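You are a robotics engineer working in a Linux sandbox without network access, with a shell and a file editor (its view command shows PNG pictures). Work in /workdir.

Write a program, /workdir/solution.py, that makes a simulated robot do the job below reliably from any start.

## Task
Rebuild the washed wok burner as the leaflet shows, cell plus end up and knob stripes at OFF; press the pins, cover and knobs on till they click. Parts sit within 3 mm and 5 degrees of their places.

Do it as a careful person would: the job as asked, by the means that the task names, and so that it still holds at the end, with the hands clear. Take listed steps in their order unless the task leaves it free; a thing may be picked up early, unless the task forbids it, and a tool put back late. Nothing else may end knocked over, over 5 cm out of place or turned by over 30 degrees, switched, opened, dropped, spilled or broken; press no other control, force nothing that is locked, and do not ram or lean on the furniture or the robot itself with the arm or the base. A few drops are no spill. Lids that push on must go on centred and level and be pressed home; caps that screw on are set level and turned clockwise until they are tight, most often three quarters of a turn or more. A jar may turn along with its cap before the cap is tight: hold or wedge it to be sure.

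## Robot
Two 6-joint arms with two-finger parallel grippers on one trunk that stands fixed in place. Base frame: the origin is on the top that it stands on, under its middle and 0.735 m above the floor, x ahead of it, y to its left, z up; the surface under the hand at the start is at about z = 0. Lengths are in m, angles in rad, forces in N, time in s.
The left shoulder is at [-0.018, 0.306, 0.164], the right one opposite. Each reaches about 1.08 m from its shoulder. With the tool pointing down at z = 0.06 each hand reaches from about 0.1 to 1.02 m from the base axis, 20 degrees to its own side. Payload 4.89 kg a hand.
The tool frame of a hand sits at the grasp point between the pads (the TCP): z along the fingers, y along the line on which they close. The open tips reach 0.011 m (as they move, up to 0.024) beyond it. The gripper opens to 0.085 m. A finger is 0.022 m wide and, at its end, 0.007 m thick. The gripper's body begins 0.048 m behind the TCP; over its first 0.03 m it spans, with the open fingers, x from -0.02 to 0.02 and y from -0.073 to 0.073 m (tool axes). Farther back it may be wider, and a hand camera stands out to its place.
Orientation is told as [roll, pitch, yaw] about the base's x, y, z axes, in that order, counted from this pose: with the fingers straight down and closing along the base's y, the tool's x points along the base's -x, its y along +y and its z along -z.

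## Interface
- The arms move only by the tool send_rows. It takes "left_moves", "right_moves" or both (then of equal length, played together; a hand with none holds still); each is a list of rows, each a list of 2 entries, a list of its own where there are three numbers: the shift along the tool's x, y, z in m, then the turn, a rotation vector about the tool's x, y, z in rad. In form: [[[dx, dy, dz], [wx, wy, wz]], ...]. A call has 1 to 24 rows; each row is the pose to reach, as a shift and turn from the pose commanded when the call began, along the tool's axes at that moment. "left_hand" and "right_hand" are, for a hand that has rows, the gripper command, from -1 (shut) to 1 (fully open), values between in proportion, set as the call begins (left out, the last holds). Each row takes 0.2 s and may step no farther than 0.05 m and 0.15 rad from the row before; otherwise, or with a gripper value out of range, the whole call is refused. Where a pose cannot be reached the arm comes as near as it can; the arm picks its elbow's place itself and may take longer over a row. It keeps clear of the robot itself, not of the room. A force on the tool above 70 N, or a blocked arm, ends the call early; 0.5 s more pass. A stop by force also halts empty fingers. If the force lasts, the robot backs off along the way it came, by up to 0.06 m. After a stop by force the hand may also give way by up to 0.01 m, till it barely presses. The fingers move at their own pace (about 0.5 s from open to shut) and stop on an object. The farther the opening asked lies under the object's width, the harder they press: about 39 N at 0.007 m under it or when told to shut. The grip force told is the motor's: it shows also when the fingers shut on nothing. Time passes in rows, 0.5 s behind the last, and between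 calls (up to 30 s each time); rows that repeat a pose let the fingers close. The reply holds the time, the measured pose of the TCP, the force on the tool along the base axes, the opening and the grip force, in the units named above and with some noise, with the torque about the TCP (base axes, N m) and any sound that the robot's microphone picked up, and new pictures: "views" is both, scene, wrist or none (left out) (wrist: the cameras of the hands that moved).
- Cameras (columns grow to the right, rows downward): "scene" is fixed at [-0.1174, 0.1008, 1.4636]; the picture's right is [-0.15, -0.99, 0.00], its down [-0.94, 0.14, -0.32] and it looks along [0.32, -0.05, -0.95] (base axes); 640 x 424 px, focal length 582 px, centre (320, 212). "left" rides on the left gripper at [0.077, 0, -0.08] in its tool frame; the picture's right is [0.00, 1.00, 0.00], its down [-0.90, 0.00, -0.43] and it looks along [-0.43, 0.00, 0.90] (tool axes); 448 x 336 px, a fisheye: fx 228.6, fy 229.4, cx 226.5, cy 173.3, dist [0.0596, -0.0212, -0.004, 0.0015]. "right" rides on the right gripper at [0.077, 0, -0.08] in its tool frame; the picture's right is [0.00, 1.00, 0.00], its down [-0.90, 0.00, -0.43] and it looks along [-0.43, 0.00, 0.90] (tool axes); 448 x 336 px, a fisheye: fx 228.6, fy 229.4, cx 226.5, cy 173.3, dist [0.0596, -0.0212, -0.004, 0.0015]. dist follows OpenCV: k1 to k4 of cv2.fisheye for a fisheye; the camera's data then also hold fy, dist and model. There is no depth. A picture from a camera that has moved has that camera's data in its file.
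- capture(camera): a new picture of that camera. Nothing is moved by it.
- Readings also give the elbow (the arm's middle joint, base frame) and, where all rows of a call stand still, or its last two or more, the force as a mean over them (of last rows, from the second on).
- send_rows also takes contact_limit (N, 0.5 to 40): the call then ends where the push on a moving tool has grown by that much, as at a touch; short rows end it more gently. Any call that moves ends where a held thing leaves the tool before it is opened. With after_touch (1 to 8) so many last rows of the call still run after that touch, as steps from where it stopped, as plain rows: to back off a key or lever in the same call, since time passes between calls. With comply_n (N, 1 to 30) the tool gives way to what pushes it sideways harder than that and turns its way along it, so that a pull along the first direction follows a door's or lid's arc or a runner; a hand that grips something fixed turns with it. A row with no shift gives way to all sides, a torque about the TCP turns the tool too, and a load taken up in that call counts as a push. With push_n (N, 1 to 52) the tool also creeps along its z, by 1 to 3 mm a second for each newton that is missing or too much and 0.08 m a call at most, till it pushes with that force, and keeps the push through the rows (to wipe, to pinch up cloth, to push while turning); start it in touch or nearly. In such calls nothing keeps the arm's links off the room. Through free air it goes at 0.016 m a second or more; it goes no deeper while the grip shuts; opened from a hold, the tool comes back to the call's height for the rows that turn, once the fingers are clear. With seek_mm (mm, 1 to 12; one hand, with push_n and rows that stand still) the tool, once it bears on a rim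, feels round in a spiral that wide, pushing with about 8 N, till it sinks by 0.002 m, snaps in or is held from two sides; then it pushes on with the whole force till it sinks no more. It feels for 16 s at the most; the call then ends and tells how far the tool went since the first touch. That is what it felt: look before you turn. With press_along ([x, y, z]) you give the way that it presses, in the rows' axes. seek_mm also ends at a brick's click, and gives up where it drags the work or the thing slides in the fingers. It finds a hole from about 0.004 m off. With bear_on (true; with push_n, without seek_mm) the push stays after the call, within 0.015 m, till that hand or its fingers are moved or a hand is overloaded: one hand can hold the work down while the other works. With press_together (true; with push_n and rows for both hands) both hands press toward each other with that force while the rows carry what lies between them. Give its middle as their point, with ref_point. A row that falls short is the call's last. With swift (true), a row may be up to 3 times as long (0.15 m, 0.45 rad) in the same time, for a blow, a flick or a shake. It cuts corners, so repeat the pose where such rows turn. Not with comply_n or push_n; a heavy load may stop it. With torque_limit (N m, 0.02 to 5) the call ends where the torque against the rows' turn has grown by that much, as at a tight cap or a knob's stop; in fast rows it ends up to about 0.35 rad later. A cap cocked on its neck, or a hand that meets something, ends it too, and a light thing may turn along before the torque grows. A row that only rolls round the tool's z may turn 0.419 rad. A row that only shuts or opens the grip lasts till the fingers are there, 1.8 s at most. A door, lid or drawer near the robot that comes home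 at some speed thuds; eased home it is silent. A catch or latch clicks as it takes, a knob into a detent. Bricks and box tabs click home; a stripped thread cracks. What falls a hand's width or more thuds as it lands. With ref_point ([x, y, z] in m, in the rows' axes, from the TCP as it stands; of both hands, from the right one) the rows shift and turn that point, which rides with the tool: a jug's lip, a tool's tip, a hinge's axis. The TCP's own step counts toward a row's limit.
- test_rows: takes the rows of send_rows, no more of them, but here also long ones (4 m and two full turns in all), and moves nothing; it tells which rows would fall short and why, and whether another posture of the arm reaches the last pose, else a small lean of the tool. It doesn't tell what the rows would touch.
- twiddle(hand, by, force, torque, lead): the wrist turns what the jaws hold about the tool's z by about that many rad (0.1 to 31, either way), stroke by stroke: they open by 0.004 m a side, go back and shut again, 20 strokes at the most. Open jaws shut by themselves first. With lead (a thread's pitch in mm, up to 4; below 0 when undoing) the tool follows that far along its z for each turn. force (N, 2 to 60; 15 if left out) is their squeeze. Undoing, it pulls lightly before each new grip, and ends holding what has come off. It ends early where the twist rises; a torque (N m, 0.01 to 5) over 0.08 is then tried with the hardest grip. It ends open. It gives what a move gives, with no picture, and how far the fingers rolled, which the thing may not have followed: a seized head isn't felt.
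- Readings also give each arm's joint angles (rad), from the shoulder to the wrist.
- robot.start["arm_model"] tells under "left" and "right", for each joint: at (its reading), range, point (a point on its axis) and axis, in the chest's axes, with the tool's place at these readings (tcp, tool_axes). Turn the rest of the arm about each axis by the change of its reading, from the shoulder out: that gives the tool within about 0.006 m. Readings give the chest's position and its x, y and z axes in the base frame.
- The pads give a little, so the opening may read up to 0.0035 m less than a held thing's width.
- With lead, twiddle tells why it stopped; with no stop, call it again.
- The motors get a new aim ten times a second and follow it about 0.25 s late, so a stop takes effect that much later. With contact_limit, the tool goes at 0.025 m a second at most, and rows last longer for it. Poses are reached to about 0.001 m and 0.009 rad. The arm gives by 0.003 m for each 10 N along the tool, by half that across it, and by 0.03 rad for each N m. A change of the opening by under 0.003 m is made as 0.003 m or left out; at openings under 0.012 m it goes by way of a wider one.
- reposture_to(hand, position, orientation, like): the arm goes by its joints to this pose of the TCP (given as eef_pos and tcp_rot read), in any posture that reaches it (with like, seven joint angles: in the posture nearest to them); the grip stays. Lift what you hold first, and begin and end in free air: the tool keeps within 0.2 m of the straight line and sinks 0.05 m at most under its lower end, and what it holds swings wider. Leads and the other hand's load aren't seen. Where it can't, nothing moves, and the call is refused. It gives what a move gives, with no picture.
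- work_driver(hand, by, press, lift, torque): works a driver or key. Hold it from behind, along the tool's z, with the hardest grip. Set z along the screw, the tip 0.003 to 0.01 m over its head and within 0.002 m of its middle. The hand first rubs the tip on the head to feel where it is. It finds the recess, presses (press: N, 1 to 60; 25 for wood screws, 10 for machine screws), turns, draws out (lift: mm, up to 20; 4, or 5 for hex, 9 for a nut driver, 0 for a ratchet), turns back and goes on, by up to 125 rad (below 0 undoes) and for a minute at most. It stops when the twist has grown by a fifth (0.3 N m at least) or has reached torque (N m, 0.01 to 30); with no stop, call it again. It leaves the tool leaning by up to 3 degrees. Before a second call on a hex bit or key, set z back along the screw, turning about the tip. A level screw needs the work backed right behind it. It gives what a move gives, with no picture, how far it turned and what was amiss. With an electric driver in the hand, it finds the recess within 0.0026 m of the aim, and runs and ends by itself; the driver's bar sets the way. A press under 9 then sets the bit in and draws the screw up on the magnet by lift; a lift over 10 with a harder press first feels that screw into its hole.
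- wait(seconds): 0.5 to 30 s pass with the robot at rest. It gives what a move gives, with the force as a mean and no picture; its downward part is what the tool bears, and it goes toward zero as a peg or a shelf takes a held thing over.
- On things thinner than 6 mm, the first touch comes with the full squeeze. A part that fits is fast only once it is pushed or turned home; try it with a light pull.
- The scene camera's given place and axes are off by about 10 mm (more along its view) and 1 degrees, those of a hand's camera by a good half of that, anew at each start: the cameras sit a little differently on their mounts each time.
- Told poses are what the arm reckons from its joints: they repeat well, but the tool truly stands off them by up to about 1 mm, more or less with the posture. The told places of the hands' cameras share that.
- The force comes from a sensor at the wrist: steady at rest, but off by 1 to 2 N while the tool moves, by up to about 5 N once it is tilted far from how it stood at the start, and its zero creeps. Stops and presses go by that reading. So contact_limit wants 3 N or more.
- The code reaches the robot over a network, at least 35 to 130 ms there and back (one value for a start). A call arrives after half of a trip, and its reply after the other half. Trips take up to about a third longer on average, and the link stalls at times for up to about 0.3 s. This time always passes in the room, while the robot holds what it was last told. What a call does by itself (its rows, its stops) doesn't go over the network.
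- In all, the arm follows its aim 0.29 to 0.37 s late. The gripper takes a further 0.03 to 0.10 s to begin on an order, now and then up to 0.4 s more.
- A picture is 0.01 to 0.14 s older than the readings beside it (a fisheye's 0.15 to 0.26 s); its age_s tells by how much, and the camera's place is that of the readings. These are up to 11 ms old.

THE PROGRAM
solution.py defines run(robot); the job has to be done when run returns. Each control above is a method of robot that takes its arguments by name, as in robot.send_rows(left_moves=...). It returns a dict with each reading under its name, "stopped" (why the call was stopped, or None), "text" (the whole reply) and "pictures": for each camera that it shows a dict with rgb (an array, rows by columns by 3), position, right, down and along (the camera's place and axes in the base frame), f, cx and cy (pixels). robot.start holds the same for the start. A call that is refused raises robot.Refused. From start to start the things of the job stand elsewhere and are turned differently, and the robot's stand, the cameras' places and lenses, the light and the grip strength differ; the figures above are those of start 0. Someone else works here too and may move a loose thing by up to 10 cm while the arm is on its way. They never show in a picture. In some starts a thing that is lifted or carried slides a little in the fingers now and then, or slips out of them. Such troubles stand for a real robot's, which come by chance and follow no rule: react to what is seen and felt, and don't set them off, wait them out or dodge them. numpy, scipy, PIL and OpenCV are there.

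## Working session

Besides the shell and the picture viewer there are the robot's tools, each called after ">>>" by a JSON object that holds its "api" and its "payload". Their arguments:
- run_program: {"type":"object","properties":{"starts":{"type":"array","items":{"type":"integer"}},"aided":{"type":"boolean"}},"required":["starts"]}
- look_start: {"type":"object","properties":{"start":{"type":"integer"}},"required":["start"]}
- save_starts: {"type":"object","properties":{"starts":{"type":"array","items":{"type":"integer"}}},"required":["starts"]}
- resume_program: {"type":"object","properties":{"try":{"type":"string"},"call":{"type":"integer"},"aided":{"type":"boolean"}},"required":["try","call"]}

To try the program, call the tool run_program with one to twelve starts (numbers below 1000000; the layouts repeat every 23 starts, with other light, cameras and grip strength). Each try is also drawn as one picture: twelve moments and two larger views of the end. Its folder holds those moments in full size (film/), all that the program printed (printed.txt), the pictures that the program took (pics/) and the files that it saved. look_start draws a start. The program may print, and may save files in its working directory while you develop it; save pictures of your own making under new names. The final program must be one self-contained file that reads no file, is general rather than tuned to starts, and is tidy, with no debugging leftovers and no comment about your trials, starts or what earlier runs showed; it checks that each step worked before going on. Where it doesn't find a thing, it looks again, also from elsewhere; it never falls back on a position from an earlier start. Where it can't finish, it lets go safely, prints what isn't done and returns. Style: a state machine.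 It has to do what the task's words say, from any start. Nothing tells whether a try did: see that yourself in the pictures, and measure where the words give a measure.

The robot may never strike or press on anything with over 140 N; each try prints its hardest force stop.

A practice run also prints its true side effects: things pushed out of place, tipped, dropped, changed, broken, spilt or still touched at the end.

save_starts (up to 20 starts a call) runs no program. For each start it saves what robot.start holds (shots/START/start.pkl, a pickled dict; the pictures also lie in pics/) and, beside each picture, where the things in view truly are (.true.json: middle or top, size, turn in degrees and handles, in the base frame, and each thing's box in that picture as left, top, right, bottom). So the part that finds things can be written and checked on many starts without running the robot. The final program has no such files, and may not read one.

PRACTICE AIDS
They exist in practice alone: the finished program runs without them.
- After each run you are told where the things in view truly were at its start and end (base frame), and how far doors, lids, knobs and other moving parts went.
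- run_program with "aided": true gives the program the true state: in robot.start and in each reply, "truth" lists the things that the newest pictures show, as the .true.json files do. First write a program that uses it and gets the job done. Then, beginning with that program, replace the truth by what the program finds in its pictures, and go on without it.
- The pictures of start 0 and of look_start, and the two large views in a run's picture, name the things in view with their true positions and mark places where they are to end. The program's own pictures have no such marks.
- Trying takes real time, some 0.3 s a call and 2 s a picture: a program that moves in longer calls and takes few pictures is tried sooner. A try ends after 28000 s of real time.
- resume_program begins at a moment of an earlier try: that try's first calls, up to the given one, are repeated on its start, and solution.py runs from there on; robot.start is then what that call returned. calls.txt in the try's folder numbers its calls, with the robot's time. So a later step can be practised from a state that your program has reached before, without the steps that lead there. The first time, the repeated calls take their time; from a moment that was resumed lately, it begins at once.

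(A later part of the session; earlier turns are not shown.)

```bash
cd /workdir && cat src/a_core.py src/b_motion.py
```

```text
"""Rebuilds the wok burner as its leaflet shows.

A state machine finds the case and the parts with the hand cameras, then takes each part in the
leaflet's order: look, grip, measure it in the hand, seat it by force, let go, check.
"""
import copy
import itertools
import math
from dataclasses import dataclass

import cv2
import numpy as np
from scipy.ndimage import maximum_filter
from scipy.spatial.transform import Rotation

MM = 0.001
TURN = 2 * math.pi
UP = np.array([0.0, 0.0, 1.0])
HANDS = ('left', 'right')
OTHER = {'left': 'right', 'right': 'left'}


# ---------------------------------------------------------------- poses (4 x 4 matrices)

def shift(x=0.0, y=0.0, z=0.0):
    pose = np.eye(4)
    pose[:3, 3] = x, y, z
    return pose


def turn(axis, angle):
    """A turn about the x (0), y (1) or z (2) axis."""
    i, j = (axis + 1) % 3, (axis + 2) % 3
    pose = np.eye(4)
    pose[i, i] = pose[j, j] = math.cos(angle)
    pose[j, i], pose[i, j] = math.sin(angle), -math.sin(angle)
    return pose


def twist(vector):
    """The pose for a shift (first three numbers) and a rotation vector (last three)."""
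    pose = shift(*vector[:3])
    pose[:3, :3] = cv2.Rodrigues(np.array(vector[3:6], float))[0]
    return pose


def between(a, b):
    """Shift and rotation vector that lead from pose a to pose b, in the axes of a."""
    step = inverse(a) @ b
    return step[:3, 3], Rotation.from_matrix(step[:3, :3]).as_rotvec()


def inverse(pose):
    result = np.eye(4)
    result[:3, :3] = pose[:3, :3].T
    result[:3, 3] = -pose[:3, :3].T @ pose[:3, 3]
    return result


def carry(pose, points):
    return np.asarray(points, float) @ pose[:3, :3].T + pose[:3, 3]


def norm(vectors):
    vectors = np.asarray(vectors, float)
    return np.sqrt(np.einsum('...i,...i', vectors, vectors))


def unit(vectors):
    return vectors / (norm(vectors)[..., None] + 1e-12)


def heading(pose):
    return math.atan2(pose[1, 0], pose[0, 0])


def tilt(pose):
    return math.acos(np.clip(pose[2, 2], -1, 1))


def wrap(angle):
    return (angle + math.pi) % TURN - math.pi


DOWN = turn(1, math.pi)


# ---------------------------------------------------------------- kinematics

BASE = np.array([0.06, 0.42, 0.164])
UPPER, FORE, WRIST, SIDE, HAND = 0.425, 0.392, 0.100, 0.134, 0.242
MIRROR = {'left': np.eye(4), 'right': np.diag([1.0, -1.0, 1.0, 1.0])}
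JOINT_LOW = np.array([-2.9, -1.6, 0.33, -1.1, 0.35, -2.98])
JOINT_HIGH = np.array([2.9, 1.9, 2.82, 4.7, 2.8, 2.98])


def link_frames(hand, q):
    """Frames of the shoulder, the upper arm, the forearm, the wrist and the tool."""
    shoulder = MIRROR[hand] @ shift(*BASE) @ turn(2, -q[0])
    upper = shoulder @ turn(1, q[1])
    fore = upper @ shift(z=UPPER) @ turn(1, q[2])
    wrist = fore @ shift(z=FORE) @ turn(1, -q[3])
    tool = (wrist @ shift(WRIST, -SIDE) @ turn(0, q[4] - math.pi / 2) @ turn(2, q[5])
            @ DOWN @ shift(z=HAND) @ MIRROR[hand])
    return shoulder, upper, fore, wrist, tool


def tool_pose(hand, q):
    return link_frames(hand, q)[-1]


def wrist_ahead(q):
    """How far the wrist is ahead of the shoulder's axis; near zero the arm may flip over."""
    return UPPER * math.sin(q[1]) + FORE * math.sin(q[1] + q[2]) + WRIST * math.cos(q[1] + q[2] - q[3])


def joints_for(hand, pose):
    """The elbow-up joint angles for a tool pose, or None where it is out of reach."""
    pose = MIRROR[hand] @ pose @ MIRROR[hand]
    x, y, z = pose[:3, 3] - pose[:3, 2] * HAND - BASE
    radius = math.hypot(x, y)
    if radius < SIDE + 0.02:
        return None
    pan = -math.atan2(y, x) - math.asin(SIDE / radius)
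    local = turn(2, pan) @ pose @ DOWN
    pitch = math.atan2(local[0, 2], local[2, 2])
    ahead = math.sqrt(radius ** 2 - SIDE ** 2) - WRIST * math.cos(pitch)
    z += WRIST * math.sin(pitch)
    cosine = (ahead ** 2 + z ** 2 - UPPER ** 2 - FORE ** 2) / (2 * UPPER * FORE)
    if abs(cosine) >= 1:
        return None
    elbow = math.acos(cosine)
    lift = math.atan2(ahead, z) - math.atan2(FORE * math.sin(elbow), UPPER + FORE * cosine)
    q = np.array([pan, lift, elbow, lift + elbow - pitch,
                  math.acos(np.clip(local[1, 2], -1, 1)), math.atan2(local[1, 0], local[1, 1])])
    return q if np.all((q > JOINT_LOW) & (q < JOINT_HIGH)) else None


# ---------------------------------------------------------------- the robot's body as balls

def balls(a, b, radius, count):
    return [[*point, radius] for point in np.linspace(a, b, count)]


ARM_BALLS = [np.array(link) * MM for link in (
    balls((0, 0, -100), (0, 0, 20), 62, 4),
    balls((0, -38, 0), (0, -158, 0), 61, 4) + balls((0, -138, 50), (0, -138, 400), 52, 9),
    balls((0, -27, 0), (0, -147, 0), 57, 4) + balls((0, -7, 60), (0, -7, 390), 42, 9),
    balls((0, 13, 0), (0, -127, 0), 42, 5) + balls((20, -134, 0), (110, -134, 0), 42, 3))]
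ARM_ROOT, ARM_WRIST, ARM_END = 17, 30, 38
PALM_BALLS = np.array(
    balls((0, 0, -262), (0, 0, -170), 42, 4) + balls((0, 0, -145), (0, 0, -115), 39, 2)
    + balls((0, -25, -68), (0, 25, -68), 22, 3) + balls((-42, -8, -93), (-42, 8, -93), 16, 2)
    + balls((-42, 0, -108), (50, 0, -108), 17, 2) + balls((72, 0, -98), (84, 0, -97), 19, 2)) * MM
TRUNK_BALLS = np.array(
    balls((0, 0, 0), (0, 0, 0), 52, 1) + balls((0, 0, 40), (0, 0, 70), 35, 2)
    + balls((-60, 0, 95), (68, 0, 95), 31, 6) + balls((-15, 0, 130), (-100, 0, 800), 35, 18)
    + balls((-100, -50, 850), (-100, 50, 850), 100, 2)) * MM


def fingertip(width):
    """How far the fingertips reach beyond the TCP at this opening."""
    return 0.0248 - 2.5 * (width - 0.012) ** 2


def finger_balls(width):
    side, tip = width / 2 / MM, fingertip(width) / MM
    finger = [ball for x in (-8, 0, 8) for ball in
              balls((x, side + 3.5, tip - 3.5), (x, side + 3.5, tip - 34), 3.5, 5)
              + balls((x, side + 9, tip - 10), (x, side + 9, tip - 34), 3.7, 4)]
    for x in (-7, 7):
        finger += balls((x, side + 10, tip - 46), (x, side + 20, tip - 54), 12, 2)
        finger += balls((x, side + 22, tip - 62), (x, 40 + side / 3, -68), 14, 2)
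        finger += balls((x * 1.6, side + 4, tip - 49), (x * 1.6, 9 + side / 3, -50), 9, 2)
    finger = np.array(finger) * MM
    return np.vstack([finger, finger * [1, -1, 1, 1]])


def placed(pose, some_balls):
    return np.column_stack([carry(pose, some_balls[:, :3]), some_balls[:, 3]])


def body_balls(hand, q, tool_balls):
    return np.vstack([placed(frame, link) for frame, link
                      in zip(link_frames(hand, q), ARM_BALLS + [tool_balls])])


def ball_gap(a, b):
    squares = (a[:, :3] ** 2).sum(1)[:, None] + (b[:, :3] ** 2).sum(1) - 2 * a[:, :3] @ b[:, :3].T
    return (np.sqrt(np.maximum(squares, 0)) - a[:, 3:] - b[:, 3]).min()


# ---------------------------------------------------------------- things as boxes and tubes

def box(low, high):
    """A solid: its pose, its half sizes and, for a tube, the middle radius of its wall."""
    low, high = np.array(low) * MM, np.array(high) * MM
    return shift(*(low + high) / 2), (high - low) / 2, -1.0


def tube(inner, outer, bottom, top, x=0, y=0):
    wall = (outer - inner) / 2 if inner else outer
    return (shift(x * MM, y * MM, (bottom + top) / 2 * MM),
            np.array([wall, wall, (top - bottom) / 2]) * MM, (outer - wall) * MM)


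def moved(pose, solids):
    return [(pose @ place, half, middle) for place, half, middle in solids]


class Solids:
    """Answers distance and line-of-sight questions for many solids at once."""

    def __init__(self, solids):
        places, halves, self.middle = (np.array(column) for column in zip(*solids))
        self.axes = np.ascontiguousarray(places[:, :3, :3].T)
        self.offset = np.einsum('sij,si->js', places[:, :3, :3], places[:, :3, 3])[:, None]
        self.half, self.round = halves.T[:, None], self.middle >= 0

    def local(self, points):
        """The points in each solid's frame, by axis, point and solid."""
        return points @ self.axes - self.offset

    def distance(self, points):
        x, y, z = np.abs(self.local(points))
        x, y = np.where(self.round, np.abs(np.sqrt(x * x + y * y) - self.middle), x), np.where(self.round, -1, y)
        over = np.array([x, y, z]) - self.half
        return (np.sqrt((np.maximum(over, 0) ** 2).sum(0)) + np.minimum(over.max(0), 0)).min(1)

    def gap(self, some_balls):
        return (self.distance(some_balls[:, :3]) - some_balls[:, 3]).min()

    def hide(self, points, eye):
        """Which of the points can't be seen from the eye."""
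        start = self.local(points).astype(np.float32)
        ray = self.local(eye[None]).astype(np.float32) - start + 1e-9
        half = np.copysign(np.float32(self.half - 0.3 * MM), ray)
        near, far = (-half - start) / ray, (half - start) / ray
        enter = np.maximum(np.where(self.round, near[2], near.max(0)), 0)
        leave = np.minimum(np.where(self.round, far[2], far.min(0)), 1)
        start, ray = start[:2], ray[:2]
        closest = np.clip(-(start * ray).sum(0) / (ray * ray).sum(0), enter, leave)
        least, first, last = (np.sqrt(((start + ray * t) ** 2).sum(0)) for t in (closest, enter, leave))
        wall = self.half[0] - 0.3 * MM
        in_wall = (least < self.middle + wall) & (np.maximum(first, last) > self.middle - wall)
        return ((enter < leave) & (in_wall | ~self.round)).any(1)


# ---------------------------------------------------------------- moving the arms

OPEN = 0.085
OWN_GAP = 0.034
TRAVEL_GAP = 0.02
NO_BALLS = np.zeros((0, 4))
PARKED = np.array([0, -0.45, 1.1, 0.65, TURN / 4, 0])


class Trouble(Exception):
    """A step did not work out; the state machine decides what to try next."""


class Arms:
    """Plans and runs the arms' moves and keeps their latest readings."""

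    def __init__(self, robot):
        self.robot = robot
        self.reply = robot.start
        self.load = {hand: NO_BALLS for hand in HANDS}
        self.random = np.random.default_rng(0)
        self.clicked = False

    def pose(self, hand):
        pose = shift(*self.reply[hand + '_eef_pos'])
        pose[:3, :3] = Rotation.from_euler('xyz', self.reply[hand + '_tcp_rot']).as_matrix()
        return pose @ DOWN

    def joints(self, hand):
        return np.delete(np.array(self.reply[hand + '_joint angles']), 2)

    def parked(self, hand):
        return np.abs(self.joints(hand) - PARKED).max() < 0.05

    def width(self, hand):
        return self.reply[hand + '_width']

    def force(self, hand):  # dev
        return np.array(self.reply[hand + '_wrist_force'])  # dev
  # dev
    def tool_balls(self, hand, width=None):
        fingers = finger_balls(self.width(hand) if width is None else width)
        return np.vstack([PALM_BALLS, fingers, self.load[hand]])

    def gauge(self, hand, solids, other_joints):
        """A function that gives the gap to the solids and the spare gap to the robot itself.

        It takes joint angles, the tool's balls and more of them that may come near the solids.
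        """
        other = OTHER[hand]
        others = np.vstack([body_balls(other, other_joints, self.tool_balls(other)), TRUNK_BALLS - [0, 0, 0, 0.006]])

        def gaps(q, tool_balls, exempt=NO_BALLS):
            body = body_balls(hand, q, np.vstack([tool_balls, exempt]))
            own = min(ball_gap(body[ARM_WRIST:], body[:ARM_ROOT]), ball_gap(body[4:], others))
            return solids.gap(body[8:len(body) - len(exempt)]), min(own - OWN_GAP, wrist_ahead(q) - 0.115)
        return gaps

    def route(self, hand, start, goal, gaps):
        """Joint waypoints from the start to the goal that keep clear, or None."""
        least = np.minimum(np.minimum(gaps(start), gaps(goal)) - 0.004, [TRAVEL_GAP, 0])

        def clear(path):
            steps = spread(path, 0.04)
            return all(np.all(gaps(q) >= least) for q in steps[::5] + steps)

        def raised(q, height):
            return joints_for(hand, shift(z=height) @ tool_pose(hand, q))

        if clear([start, goal]):
            return [start, goal]
        tops = [tool_pose(hand, q)[2, 3] for q in (start, goal)]
        for height in (0, 0.04, 0.1, 0.2):
            path = [start, raised(start, max(tops) + height - tops[0]),
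                    raised(goal, max(tops) + height - tops[1]), goal]
            if all(q is not None for q in path) and clear(path):
                return path
        for attempt in range(300):
            vias = [start + (goal - start) * share + self.detour(0.2 + attempt / 400)
                    for share in ((0.5,), (0.1, 0.9))[attempt % 2]]
            path = [start, *np.clip(vias, JOINT_LOW, JOINT_HIGH), goal]
            if clear(path):
                return path
        return None

    def detour(self, size):
        """A random change of the joints that keeps the tool's lean."""
        pan, lift, elbow = self.random.normal(0, size, 3)
        return np.array([pan, lift, elbow, lift + elbow, 0, 0])

    def rows(self, hand, poses):
        here = self.pose(hand)
        return [[part.tolist() for part in between(here, pose)] for pose in poses]

    def send(self, hand, poses, width=None, **options):
        """Runs the poses as rows and tells why they were stopped, if they were."""
        if width is not None:
            options[hand + '_hand'] = float(np.clip(2 * width / OPEN - 1, -1, 1))
        for first in range(0, len(poses), 24):
            options[hand + '_moves'] = self.rows(hand, poses[first:first + 24])
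            try:
                self.reply = self.robot.send_rows(**options)
            except self.robot.Refused as refusal:
                raise Trouble(f'a move was refused: {refusal}') from refusal
            self.clicked |= 'snap' in self.reply['text']
            if self.reply['stopped']:
                return self.reply['stopped']
            if 'out of reach' in self.reply['text']:
                return 'out of reach'
        return None

    def line(self, hand, goal, step=0.04, rest=1, **options):
        """Moves the tool straight to a pose."""
        here = self.pose(hand)
        move, spin = between(here, goal)
        count = max(1, math.ceil(max(norm(move) / step, norm(spin) / 0.13)))
        poses = [here @ twist(np.r_[move, spin] * i / count) for i in range(1, count + 1)]
        return self.send(hand, poses + [goal] * rest, **options)

    def grip(self, hand, width, rest=3):
        return self.send(hand, [self.pose(hand)] * rest, width=width)

    def follow(self, hand, path, rest=2, **options):
        """Moves the arm along joint waypoints, setting off and arriving gently."""
        offset = self.pose(hand) @ inverse(tool_pose(hand, path[0]))
        fine = [offset @ tool_pose(hand, q) for q in spread(path, 0.008)]
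        steps = [between(a, b) for a, b in zip(fine, fine[1:])]
        way = np.cumsum([0] + [max(norm(move) / 0.04, norm(spin) / 0.13) for move, spin in steps])
        marks = np.linspace(0.35, way[-1] - 0.3, math.ceil(way[-1] + 0.35)) if way[-1] > 0.7 else []
        poses = [fine[i] for i in np.searchsorted(way, marks)]
        return self.send(hand, poses + [fine[-1]] * (rest + 1), **options)


def spread(path, step):
    """The joint path with points no farther apart than the step."""
    points = [path[0]]
    for a, b in zip(path, path[1:]):
        points += list(np.linspace(a, b, math.ceil(np.abs(b - a).max() / step) + 1)[1:])
    return points
```

```bash
cd /workdir && cat src/c_models.py src/d_parts.py src/e_vision.py
```

```text
# ---------------------------------------------------------------- edge models (sizes in mm)
# An edge sample is five vectors: its place, its direction, the normals of its two faces and,
# in the fifth, whether it shows when both faces are turned to the eye.

def edge_samples(points, tangents, first, second, sharp):
    vectors = np.broadcast_arrays(np.asarray(points) * MM, tangents, first, second, float(sharp))
    return np.stack(vectors, -2).reshape(-1, 5, 3)


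def straight(a, b, first, second, step=4):
    a, b = np.array(a, float), np.array(b, float)
    count = int(np.clip(norm(b - a) / step, 2, 24))
    points = a + (b - a) * ((np.arange(count) + 0.5) / count)[:, None]
    return edge_samples(points, unit(b - a), np.array(first), np.array(second), True)


def turned(profile, x=0, y=0):
    """Edges of a round body; the (radius, height) profile runs with the material on its left."""
    profile = np.array(profile, float)
    steps = np.diff(profile, axis=0)
    normals = unit(steps[:, ::-1] * [1, -1])

    def around(pairs, angles):
        radius, height = np.reshape(pairs, (-1, 2)).T[:, :, None]
        return np.stack(np.broadcast_arrays(radius * np.cos(angles), radius * np.sin(angles), height), -1)

    edges = []
    for corner, first, second in zip(profile[1:], normals, normals[1:]):
        angles = np.linspace(0, TURN, int(np.clip(corner[0] * 2, 10, 90)), endpoint=False)
        edges.append(edge_samples(around(corner, angles) + [x, y, 0], around((1, 0), angles + TURN / 4),
                                  around(first, angles), around(second, angles), first @ second < 0.8))
    angles = np.linspace(0, TURN, 48, endpoint=False)
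    for corner, step, normal in zip(profile, steps, normals):
        if normal[0] > 0.3:
            count = math.ceil(norm(step) / 3.5)
            points = corner + step * ((np.arange(count) + 0.5) / count)[:, None]
            edges.append(edge_samples(around(points, angles) + [x, y, 0], around(unit(step), angles),
                                      around(normal, angles - TURN / 96),
                                      around(normal, angles + TURN / 96), False))
    return np.vstack(edges)


def slab(outline, near, far):
    """Edges of a plate between two values of y; its (x, z) outline runs anticlockwise."""
    corners = np.insert(np.array(outline, float), 1, 0, axis=1)
    following = np.roll(corners, -1, 0)
    normals = unit((following - corners)[:, ::-1] * [1, 0, -1])
    across = np.array([0.0, 1.0, 0.0])
    edges = []
    for a, b, normal, before in zip(corners, following, normals, np.roll(normals, 1, 0)):
        edges += [straight(a + across * near, b + across * near, normal, -across),
                  straight(a + across * far, b + across * far, normal, across),
                  straight(a + across * near, a + across * far, normal, before)]
    return np.vstack(edges)


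def block(low, high):
    (x0, y0, z0), (x1, y1, z1) = low, high
    return slab([(x0, z0), (x1, z0), (x1, z1), (x0, z1)], y0, y1)


def edges_moved(pose, edges):
    result = edges.copy()
    result[:, :4] = edges[:, :4] @ pose[:3, :3].T
    result[:, 0] += pose[:3, 3]
    return result


class Model:
    """The shape of a thing: edges to match in pictures and solids to keep clear of."""

    def __init__(self, edges, solids):
        self.edges, self.solids = np.vstack(edges), solids
        self.bulk = Solids(solids)
        low, high = self.edges[:, 0].min(0), self.edges[:, 0].max(0)
        self.middle, self.size = (low + high) / 2, norm(high - low) / 2

    def outline(self, eye):
        """The edges seen from an eye given in the thing's frame, and which of them are contours."""
        sight = eye - self.edges[:, 0]
        first, second = ((self.edges[:, face] * sight).sum(1) > 0 for face in (2, 3))
        shown = np.flatnonzero((first != second) | (first & (self.edges[:, 4, 0] > 0)))
        shown = shown[~self.bulk.hide(self.edges[shown, 0], eye)]
        return self.edges[shown, 0], self.edges[shown, 1], (first != second)[shown]


# ---------------------------------------------------------------- the things of the job (mm)
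# The case's frame stands on the table under the brass post, with x from the knobs to the burner.

DECK = 70.5
SOCKETS = ((-19, 58.6), (-19, -58.6))
SPINDLES = ((-157, -15), (-157, -92))
WELL = (-152, 98)
SLOTS = [turn(2, k * TURN / 5) for k in range(5)]
RACK = [(0, 48 * k) for k in range(-2, 3)]
HOLDERS = ((-86, 100), (-86, 50))
STANDS = ((-176, 100), (-176, 28))


def case_model():
    corners = [(125, 135, DECK), (-195, 135, DECK), (-195, -135, DECK), (125, -135, DECK)]
    edges = [straight(a, b, UP, unit(np.cross(np.subtract(b, a), UP)))
             for a, b in zip(corners, corners[1:] + corners[:1])]
    edges += [turned([(119, DECK), (118, DECK), (118, 100), (108, 100), (108, 99)]),
              turned([(13, DECK), (12, DECK), (12, 98.5), (0, 98.5)]),
              turned([(22, DECK), (20.8, DECK), (20.8, 71.4), (17.2, 71.4), (17.2, 71)], *WELL)]
    solids = [box((-195, -135, 0), (125, 135, DECK)), tube(108, 118, DECK, 100), tube(0, 12, DECK, 98.5)]
    for place in SOCKETS:
        edges.append(turned([(9, DECK), (7.5, DECK), (7.5, 82), (3.6, 82), (3.6, 81.9)], *place))
        solids.append(tube(0, 7.5, DECK, 82, *place))
    for place in SPINDLES:
        edges.append(turned([(13, DECK), (12, DECK), (12, 78), (3.9, 78), (3.9, 95.4), (0, 95.4)], *place))
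        solids += [tube(0, 12, DECK, 78, *place), tube(0, 3.9, DECK, 95.4, *place)]
    for slot, side in itertools.product(SLOTS, (-1, 1)):
        y, inward = 3.5 * side, (0, -side, 0)
        edges.append(edges_moved(slot, np.vstack([
            straight((109, y, 100), (117, y, 100), UP, inward, 2),
            straight((108, y, 91), (108, y, 99), (-1, 0, 0), inward, 2),
            straight((118, y, 91), (118, y, 99), (1, 0, 0), inward, 2)])))
    return Model(edges, solids)


def mat_model():
    blocks = [((-214, -135, 0), (66, 135, 8))] + [((x - 4, -114, 8), (x + 4, 114, 22)) for x in (1.5, 30.5)]
    edges = [block(*corners) for corners in blocks]
    edges += [turned([(9, 8), (8.4, 8), (8.4, 22), (3.4, 22), (3.4, 21.9)], *place) for place in HOLDERS]
    solids = [box(*corners) for corners in blocks] + [tube(0, 8.4, 8, 22, *place) for place in HOLDERS]
    return Model(edges, solids + [tube(0, 20, 8, 15, *place) for place in STANDS])


def leaflet_model():
    corners = [(0, 205, 5), (0, -205, 5), (150, -205, 265), (150, 205, 265)]
    front = unit(np.array([-260.0, 0, 150]))
    edges = [straight(a, b, front, -front) for a, b in zip(corners, corners[1:] + corners[:1])]
    return Model(edges, moved(turn(1, math.pi / 6), [box((-2, -215, -20), (120, 215, 310))]))


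CASE, MAT, LEAFLET = case_model(), mat_model(), leaflet_model()
PIN = Model([turned([(0, 0), (2.5, 0), (2.5, 11), (5.8, 11), (5.8, 32.5), (4, 37), (1.2, 37), (1.2, 42.7), (0, 43)])],
            [tube(0, 2.4, 0, 11), tube(0, 5.8, 11, 32.5), tube(0, 4, 32.5, 37), tube(0, 1.1, 37, 42.7)])
PAN = Model([turned([(72.3, 0), (106, 0), (106, 3), (76.4, 3), (76.4, 20), (72.3, 20), (72.3, 0), (73, 0)])],
            [tube(72.3, 106, 0, 3), tube(72.3, 76.4, 0, 20)])
HEAD = Model([turned([(13, 0), (49.8, 0), (49.8, 22), (34.5, 22), (34.5, 25), (31, 25), (31, 22), (17.3, 22),
                      (17.3, 44), (13, 44), (13, 0), (14, 0)])],
             [tube(13, 49.8, 0, 22), tube(31, 34.5, 22, 25), tube(13, 17.3, 22, 44)])
RING = Model([turned([(36.2, 0), (51.8, 0), (51.8, 16), (36.2, 16), (36.2, 0), (37, 0)])], [tube(36.2, 51.8, 0, 16)])
BURNER = Model([turned([(0, 0), (12, 0), (12, 8), (19.9, 8), (19.9, 18.8), (14, 21), (0, 22)])],
               [tube(0, 12, 0, 8), tube(0, 19.9, 8, 19), tube(0, 13, 19, 21)])
ARM = Model([slab([(-35.6, 45.6), (-16.3, 37.6), (-8.2, 11.3), (13.8, 11.3), (13.8, 24), (24.8, 24), (24.8, 11.3),
                   (36, 11.3), (36, 64), (25, 68.2), (-35.6, 52)], -3, 3)],
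            [box((-8, -3, 11.3), (13.8, 3, 24)), box((24.8, -3, 11.3), (36, 3, 64)), box((-12, -3, 24), (36, 3, 58)),
             box((-35.6, -3, 45.6), (-12, 3, 52)), box((12, -3, 58), (34, 3, 64.5))])
CELL = Model([turned([(0, 0), (16.4, 0), (16.4, 58.7), (15.6, 59.5), (4.6, 59.5), (4.6, 61), (0, 61)]),
              turned([(16.4, 42.5), (16.4, 42.6), (16.3, 42.6)])], [tube(0, 16.2, 0, 59.5)])
COVER = Model([turned([(0, 0), (21.3, 0), (21.3, 18.3), (15, 20.2), (0, 21)])], [tube(0, 21.3, 0, 18.5)])
BEZEL = Model([turned([(12.7, 0), (23.8, 0), (23.8, 9), (12.7, 9), (12.7, 0), (13, 0)])], [tube(12.7, 23.8, 0, 9)])
STRIPE = Model([straight((2, y, 24.4), (16.5, y, 24.4), UP, UP, 0.7) for y in (-1.75, 1.75)], [tube(0, 17, 0, 24)])
KNOB = Model([turned([(0, 0), (18.8, 0), (18.8, 22), (17, 24.2), (0, 24.2)]), STRIPE.edges],
             [tube(0, 18.7, 0, 22), tube(0, 17, 22, 24)])


def seats(places, height):
    return [shift(x * MM, y * MM, height * MM) for x, y in places]


@dataclass(eq=False)
class Kind:
    """What the program knows of one kind of part; lengths in mm."""
    name: str
    model: Model
    colour: str           # what it looks like in the slice at the height below
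    level: float
    seats: list           # where it belongs, in the case's frame
    entry: float          # how far it goes in from the first place where it can catch
    thickness: float      # between the pads
    band: tuple           # from which height to which the pads may hold it
    wall: float = 0       # how far from its axis the pads hold it
    round: bool = True
    lying: float = 0      # the height of the slice that shows it when it has toppled
    press: float = 0      # the push in N that clicks it home
    homes: tuple = ()     # where the mat has a place for it, in the mat's frame


MIDDLE = [(0, 0)]
KINDS = [
    Kind('drip pan', PAN, 'blue', 2, seats(MIDDLE, 70), 30, 4.6, (5, 20), wall=74.3),
    Kind('white spark pin', PIN, 'white', 22, seats(SOCKETS[:1], 71.5), 10.5, 12, (21, 33), lying=5.8, press=25),
    Kind('copper flame sensor', PIN, 'copper', 22, seats(SOCKETS[1:], 71.5), 10.5, 12, (21, 33), lying=5.8, press=25),
    Kind('burner head', HEAD, None, 22, seats(MIDDLE, 70), 28.5, 35, (28, 44)),
    Kind('flame ring', RING, 'brass', 16, seats(MIDDLE, 92), 4, 17, (5, 16), wall=43.3),
    Kind('centre burner', BURNER, 'brass', 18.8, seats(MIDDLE, 106), 8, 40, (9, 19)),
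    Kind('support arm', ARM, 'dark', 38, [slot @ shift(94.2 * MM, 0, 62.4 * MM) for slot in SLOTS],
         26.5, 6, (42, 64), wall=17, round=False, lying=6, homes=seats(RACK, 0)),
    Kind('cell', CELL, 'red', 14, seats([WELL], 28), 43.5, 33, (48, 59), lying=16.4),
    Kind('cell cover', COVER, 'dark', 18.3, seats([WELL], 75.5), 14, 43, (7, 18), press=25),
    Kind('bezel', BEZEL, None, 9, seats(SPINDLES, DECK), 8, 48, (1.5, 9), homes=seats(STANDS, 15)),
    Kind('knob', KNOB, 'dark', 22, seats(SPINDLES, 79), 16.5, 38, (8, 24), round=False, press=25)]


# ---------------------------------------------------------------- pictures

def ramp(values, low, high):
    return np.clip((values - low) / (high - low), 0, 1)


def flat_grid(xs, ys, height=0.0):
    return np.stack(np.broadcast_arrays(np.asarray(xs)[None, :], np.asarray(ys)[:, None], height), -1)


def nearby(reach, step):
    offsets = np.arange(-reach, reach + step / 2, step)
    return flat_grid(offsets, offsets).reshape(-1, 3)


def sample(image, pixels):
    pixels = np.asarray(pixels, np.float32)
    flat = pixels.reshape(-1, pixels.shape[-2], 2)
    values = cv2.remap(image, flat, None, cv2.INTER_LINEAR, borderMode=cv2.BORDER_REPLICATE)
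    return values.reshape(pixels.shape[:-1] + image.shape[2:])


def grain(image, floor):
    """Edge directions as doubled angles, near length 1 wherever the edge is above the floor."""
    dx, dy = (cv2.Sobel(image, -1, *order, scale=1 / 8) for order in ((1, 0), (0, 1)))
    xx, yy, xy = (product @ np.full(3, 1 / 3, np.float32) for product in (dx * dx, dy * dy, dx * dy))
    return np.dstack([xx - yy, 2 * xy]) / (xx + yy + floor ** 2)[..., None]


def doubled(directions):
    x, y = directions[..., 0], directions[..., 1]
    return np.stack([x * x - y * y, 2 * x * y], -1)


class View:
    """A hand camera's picture, with white balance and exposure taken out."""

    def __init__(self, picture, hand, mounts, robot_balls):
        self.hand, self.mounts, self.robot_balls = hand, mounts, robot_balls
        self.told = shift(*picture['position'])
        axes = np.column_stack([picture[axis] for axis in ('right', 'down', 'along')])
        self.told[:3, :3] = Rotation.from_matrix(axes).as_matrix()
        self.focal = np.array([picture['f'], picture['fy']])
        self.centre = np.array([picture['cx'], picture['cy']])
        self.bend = [*picture['dist'][::-1], 1]
        image = cv2.GaussianBlur(picture['rgb'].astype(np.float32), (0, 0), 0.7)
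        some = image[::4, ::4].reshape(-1, 3)
        level = some.mean(1)
        pale = some[(level > np.percentile(level, 55)) & (level < np.percentile(level, 90))]
        self.image = image / np.median(pale, 0)
        self.grain = grain(self.image, 0.018)
        self.depth, self.depth_mount = None, None

    @property
    def pose(self):
        return self.told @ self.mounts[self.hand]

    @property
    def eye(self):
        return self.pose[:3, 3]

    def carried(self, move):
        """This view as if the camera and all that it shows had been moved."""
        view = copy.copy(self)
        view.told, view.robot_balls = move @ self.told, placed(move, self.robot_balls)
        return view

    def project(self, points):
        local = carry(inverse(self.pose), points)
        radius = norm(local[..., :2]) + 1e-12
        angle = np.arctan2(radius, local[..., 2])
        scale = angle * np.polyval(self.bend, np.minimum(angle, 1.3) ** 2) / radius
        return self.centre + self.focal * local[..., :2] * scale[..., None]

    def robot_depth(self):
        """For every other pixel, how far off the robot's own body is."""
        if self.depth_mount is not self.mounts[self.hand]:
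            rows, columns = self.image.shape[:2]
            flat = (np.dstack(np.meshgrid(np.arange(0, columns, 2), np.arange(0, rows, 2)))
                    - self.centre) / self.focal
            angles = np.linspace(0, 1.3, 50)
            angle = np.interp(norm(flat), angles * np.polyval(self.bend, angles ** 2), angles)
            rays = np.dstack([unit(flat) * np.sin(angle)[..., None], np.cos(angle)])
            rays = rays.astype(np.float32)
            self.depth = np.where(norm(flat) < 1.1, 9, 0).astype(np.float32)
            for *centre, radius in placed(inverse(self.pose), self.robot_balls):
                distance, radius = norm(centre), radius + 1.2 * MM
                if centre[2] > 0 and distance > radius + 0.01:
                    hit = rays @ np.float32(centre) > math.sqrt(distance ** 2 - radius ** 2)
                    self.depth[hit & (self.depth > distance - radius)] = distance - radius
            self.depth_mount = self.mounts[self.hand]
        return self.depth

    def sees(self, points):
        """The points' pixels, and which of them are in the picture and not behind the robot."""
        pixels = self.project(points)
        limit = np.array(self.image.shape[1::-1]) - 4
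        inside = np.all((pixels > 3) & (pixels < limit), -1)
        cells = (np.clip(pixels, 0, limit) / 2 + 0.5).astype(int)
        return pixels, inside & (self.robot_depth()[cells[..., 1], cells[..., 0]] > norm(points - self.eye))

    def outline(self, model, pose, hiders=None):
        """A thing's visible edge points, their pixels, normals and pixel shifts per metre."""
        points, tangents, contour = model.outline(carry(inverse(pose), self.eye))
        points, tangents = carry(pose, points), tangents @ pose[:3, :3].T
        pixels, seen = self.sees(points)
        if hiders is not None and seen.any():
            seen[seen] = ~hiders.hide(points[seen], self.eye)
        points, pixels, tangents, contour = points[seen], pixels[seen], tangents[seen], contour[seen]
        slopes = (self.project(points[:, None] + 1e-5 * np.eye(3)) - pixels[:, None]) / 1e-5
        normals = unit(np.einsum('ni,nij->nj', tangents, slopes))[:, ::-1] * [1, -1]
        return points, pixels, normals, slopes, contour

    def nearest_edges(self, pixels, normals, reach):
        """How far along each normal an edge lies, and how strong it is."""
        offsets = np.arange(-reach - 1, reach + 1.1, 0.5)
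        line = pixels[:, None] + normals[:, None] * offsets[:, None]
        values = sample(self.image, line)
        slope = norm(values[:, 2:] - values[:, :-2]) / math.sqrt(3)
        before, middle, after, offsets = slope[:, :-2], slope[:, 1:-1], slope[:, 2:], offsets[2:-2]
        aligned = (sample(self.grain, line[:, 2:-2]) * doubled(normals)[:, None]).sum(-1)
        peaks = np.where((middle >= before) & (middle > after) & (aligned > 0.15), middle, 0)
        pick = np.arange(len(pixels)), np.argmax(np.sqrt(peaks) * np.exp(-(offsets / reach) ** 2), 1)
        bend = np.minimum(before[pick] - 2 * middle[pick] + after[pick], -1e-6)
        fine = np.clip((before[pick] - after[pick]) / bend, -1, 1) / 4
        return offsets[pick[1]] + fine, peaks[pick]


def nudged(pose, pivot, change):
    """The pose after a shift and a turn about a pivot, both along the base's axes."""
    return shift(*pivot) @ twist(change) @ shift(*-pivot) @ pose


def fit(model, pose, views, slack, hiders=None, reaches=(5, 3, 2, 1.5), axes=None, calibrate=False):
    """Moves a pose until the model's edges lie on those in the views.

    slack tells how far the pose may be off: in m along, then in rad about, the given axes.
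    With calibrate, the mount of the views' camera is fitted too.
    """
    axes = np.eye(3) if axes is None else axes
    both = np.kron(np.eye(2), axes)
    stiffness = 1 / np.r_[slack, [5 * MM] * 3, [0.012] * 3][:12 if calibrate else 6] ** 2
    total = np.zeros(len(stiffness))
    for reach in reaches:
        pivot = carry(pose, model.middle)
        rows, misses, weights = [], [], []
        for view in views:
            points, pixels, normals, slopes, contour = view.outline(model, pose, hiders)
            if len(points) < 6:
                continue
            miss, strength = view.nearest_edges(pixels, normals, reach)
            pull = np.einsum('nij,nj->ni', slopes, normals)
            row = np.hstack([pull, np.cross(points - pivot, pull)]) @ both
            if calibrate:
                camera = np.hstack([pull, np.cross(points - view.eye, pull)])
                row = np.hstack([row, -camera @ np.kron(np.eye(2), view.pose[:3, :3])])
            rows.append(row)
            misses.append(miss)
            weights.append(ramp(strength, 0.005, 0.05) * np.where(contour | (reach < 2.5), 1, 0.4))
        if not rows:
            break
        rows, misses, weights = np.vstack(rows), np.hstack(misses), np.hstack(weights)
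        step = np.zeros(len(stiffness))
        for width in np.array([0.8, 0.5, 0.3, 0.25]) * reach:
            trust = weights / (1 + ((misses - rows @ step) / width) ** 2)
            step = np.linalg.solve(rows.T * trust @ rows + np.diag(stiffness),
                                   rows.T @ (trust * misses) - stiffness * total)
        total += step
        pose = nudged(pose, pivot, both @ step[:6])
        if calibrate:
            views[0].mounts[views[0].hand] = views[0].mounts[views[0].hand] @ twist(step[6:])
    return pose


def match(model, pose, views, hiders=None):
    """The share of a thing's visible edges that the views bear out, each within its own error."""
    found = looked = 0
    for view in views:
        _, pixels, normals, slopes, contour = view.outline(model, pose, hiders)
        if len(pixels) >= 6:
            miss, strength = view.nearest_edges(pixels, normals, 2.5)
            misses = miss - nearby(0.6 * MM, 0.6 * MM) @ np.einsum('nij,nj->in', slopes, normals)
            weight = np.where(contour, 1, 0.3)
            found += (ramp(-np.abs(misses), -1.3, -0.6) @ (weight * ramp(strength, 0.006, 0.024))).max()
            looked += weight.sum()
    return found / (looked + 10)


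def best_shift(model, pose, views, shifts, hiders=None):
    """Tries small shifts of a pose; gives the best one's score and pose."""
    scores, looked = np.zeros(len(shifts)), 10
    for view in views:
        _, pixels, normals, slopes, contour = view.outline(model, pose, hiders)
        if len(pixels) >= 6:
            every = slice(None, None, len(pixels) // 120 + 1)
            tried = pixels[every] + np.tensordot(shifts, slopes[every], (1, 1))
            weight = np.where(contour[every], 1, 0.3)
            scores += np.tensordot(sample(view.grain, tried), doubled(normals[every]) * weight[:, None])
            looked += weight.sum()
    best = np.argmax(scores)
    return scores[best] / looked, shift(*shifts[best]) @ pose
```

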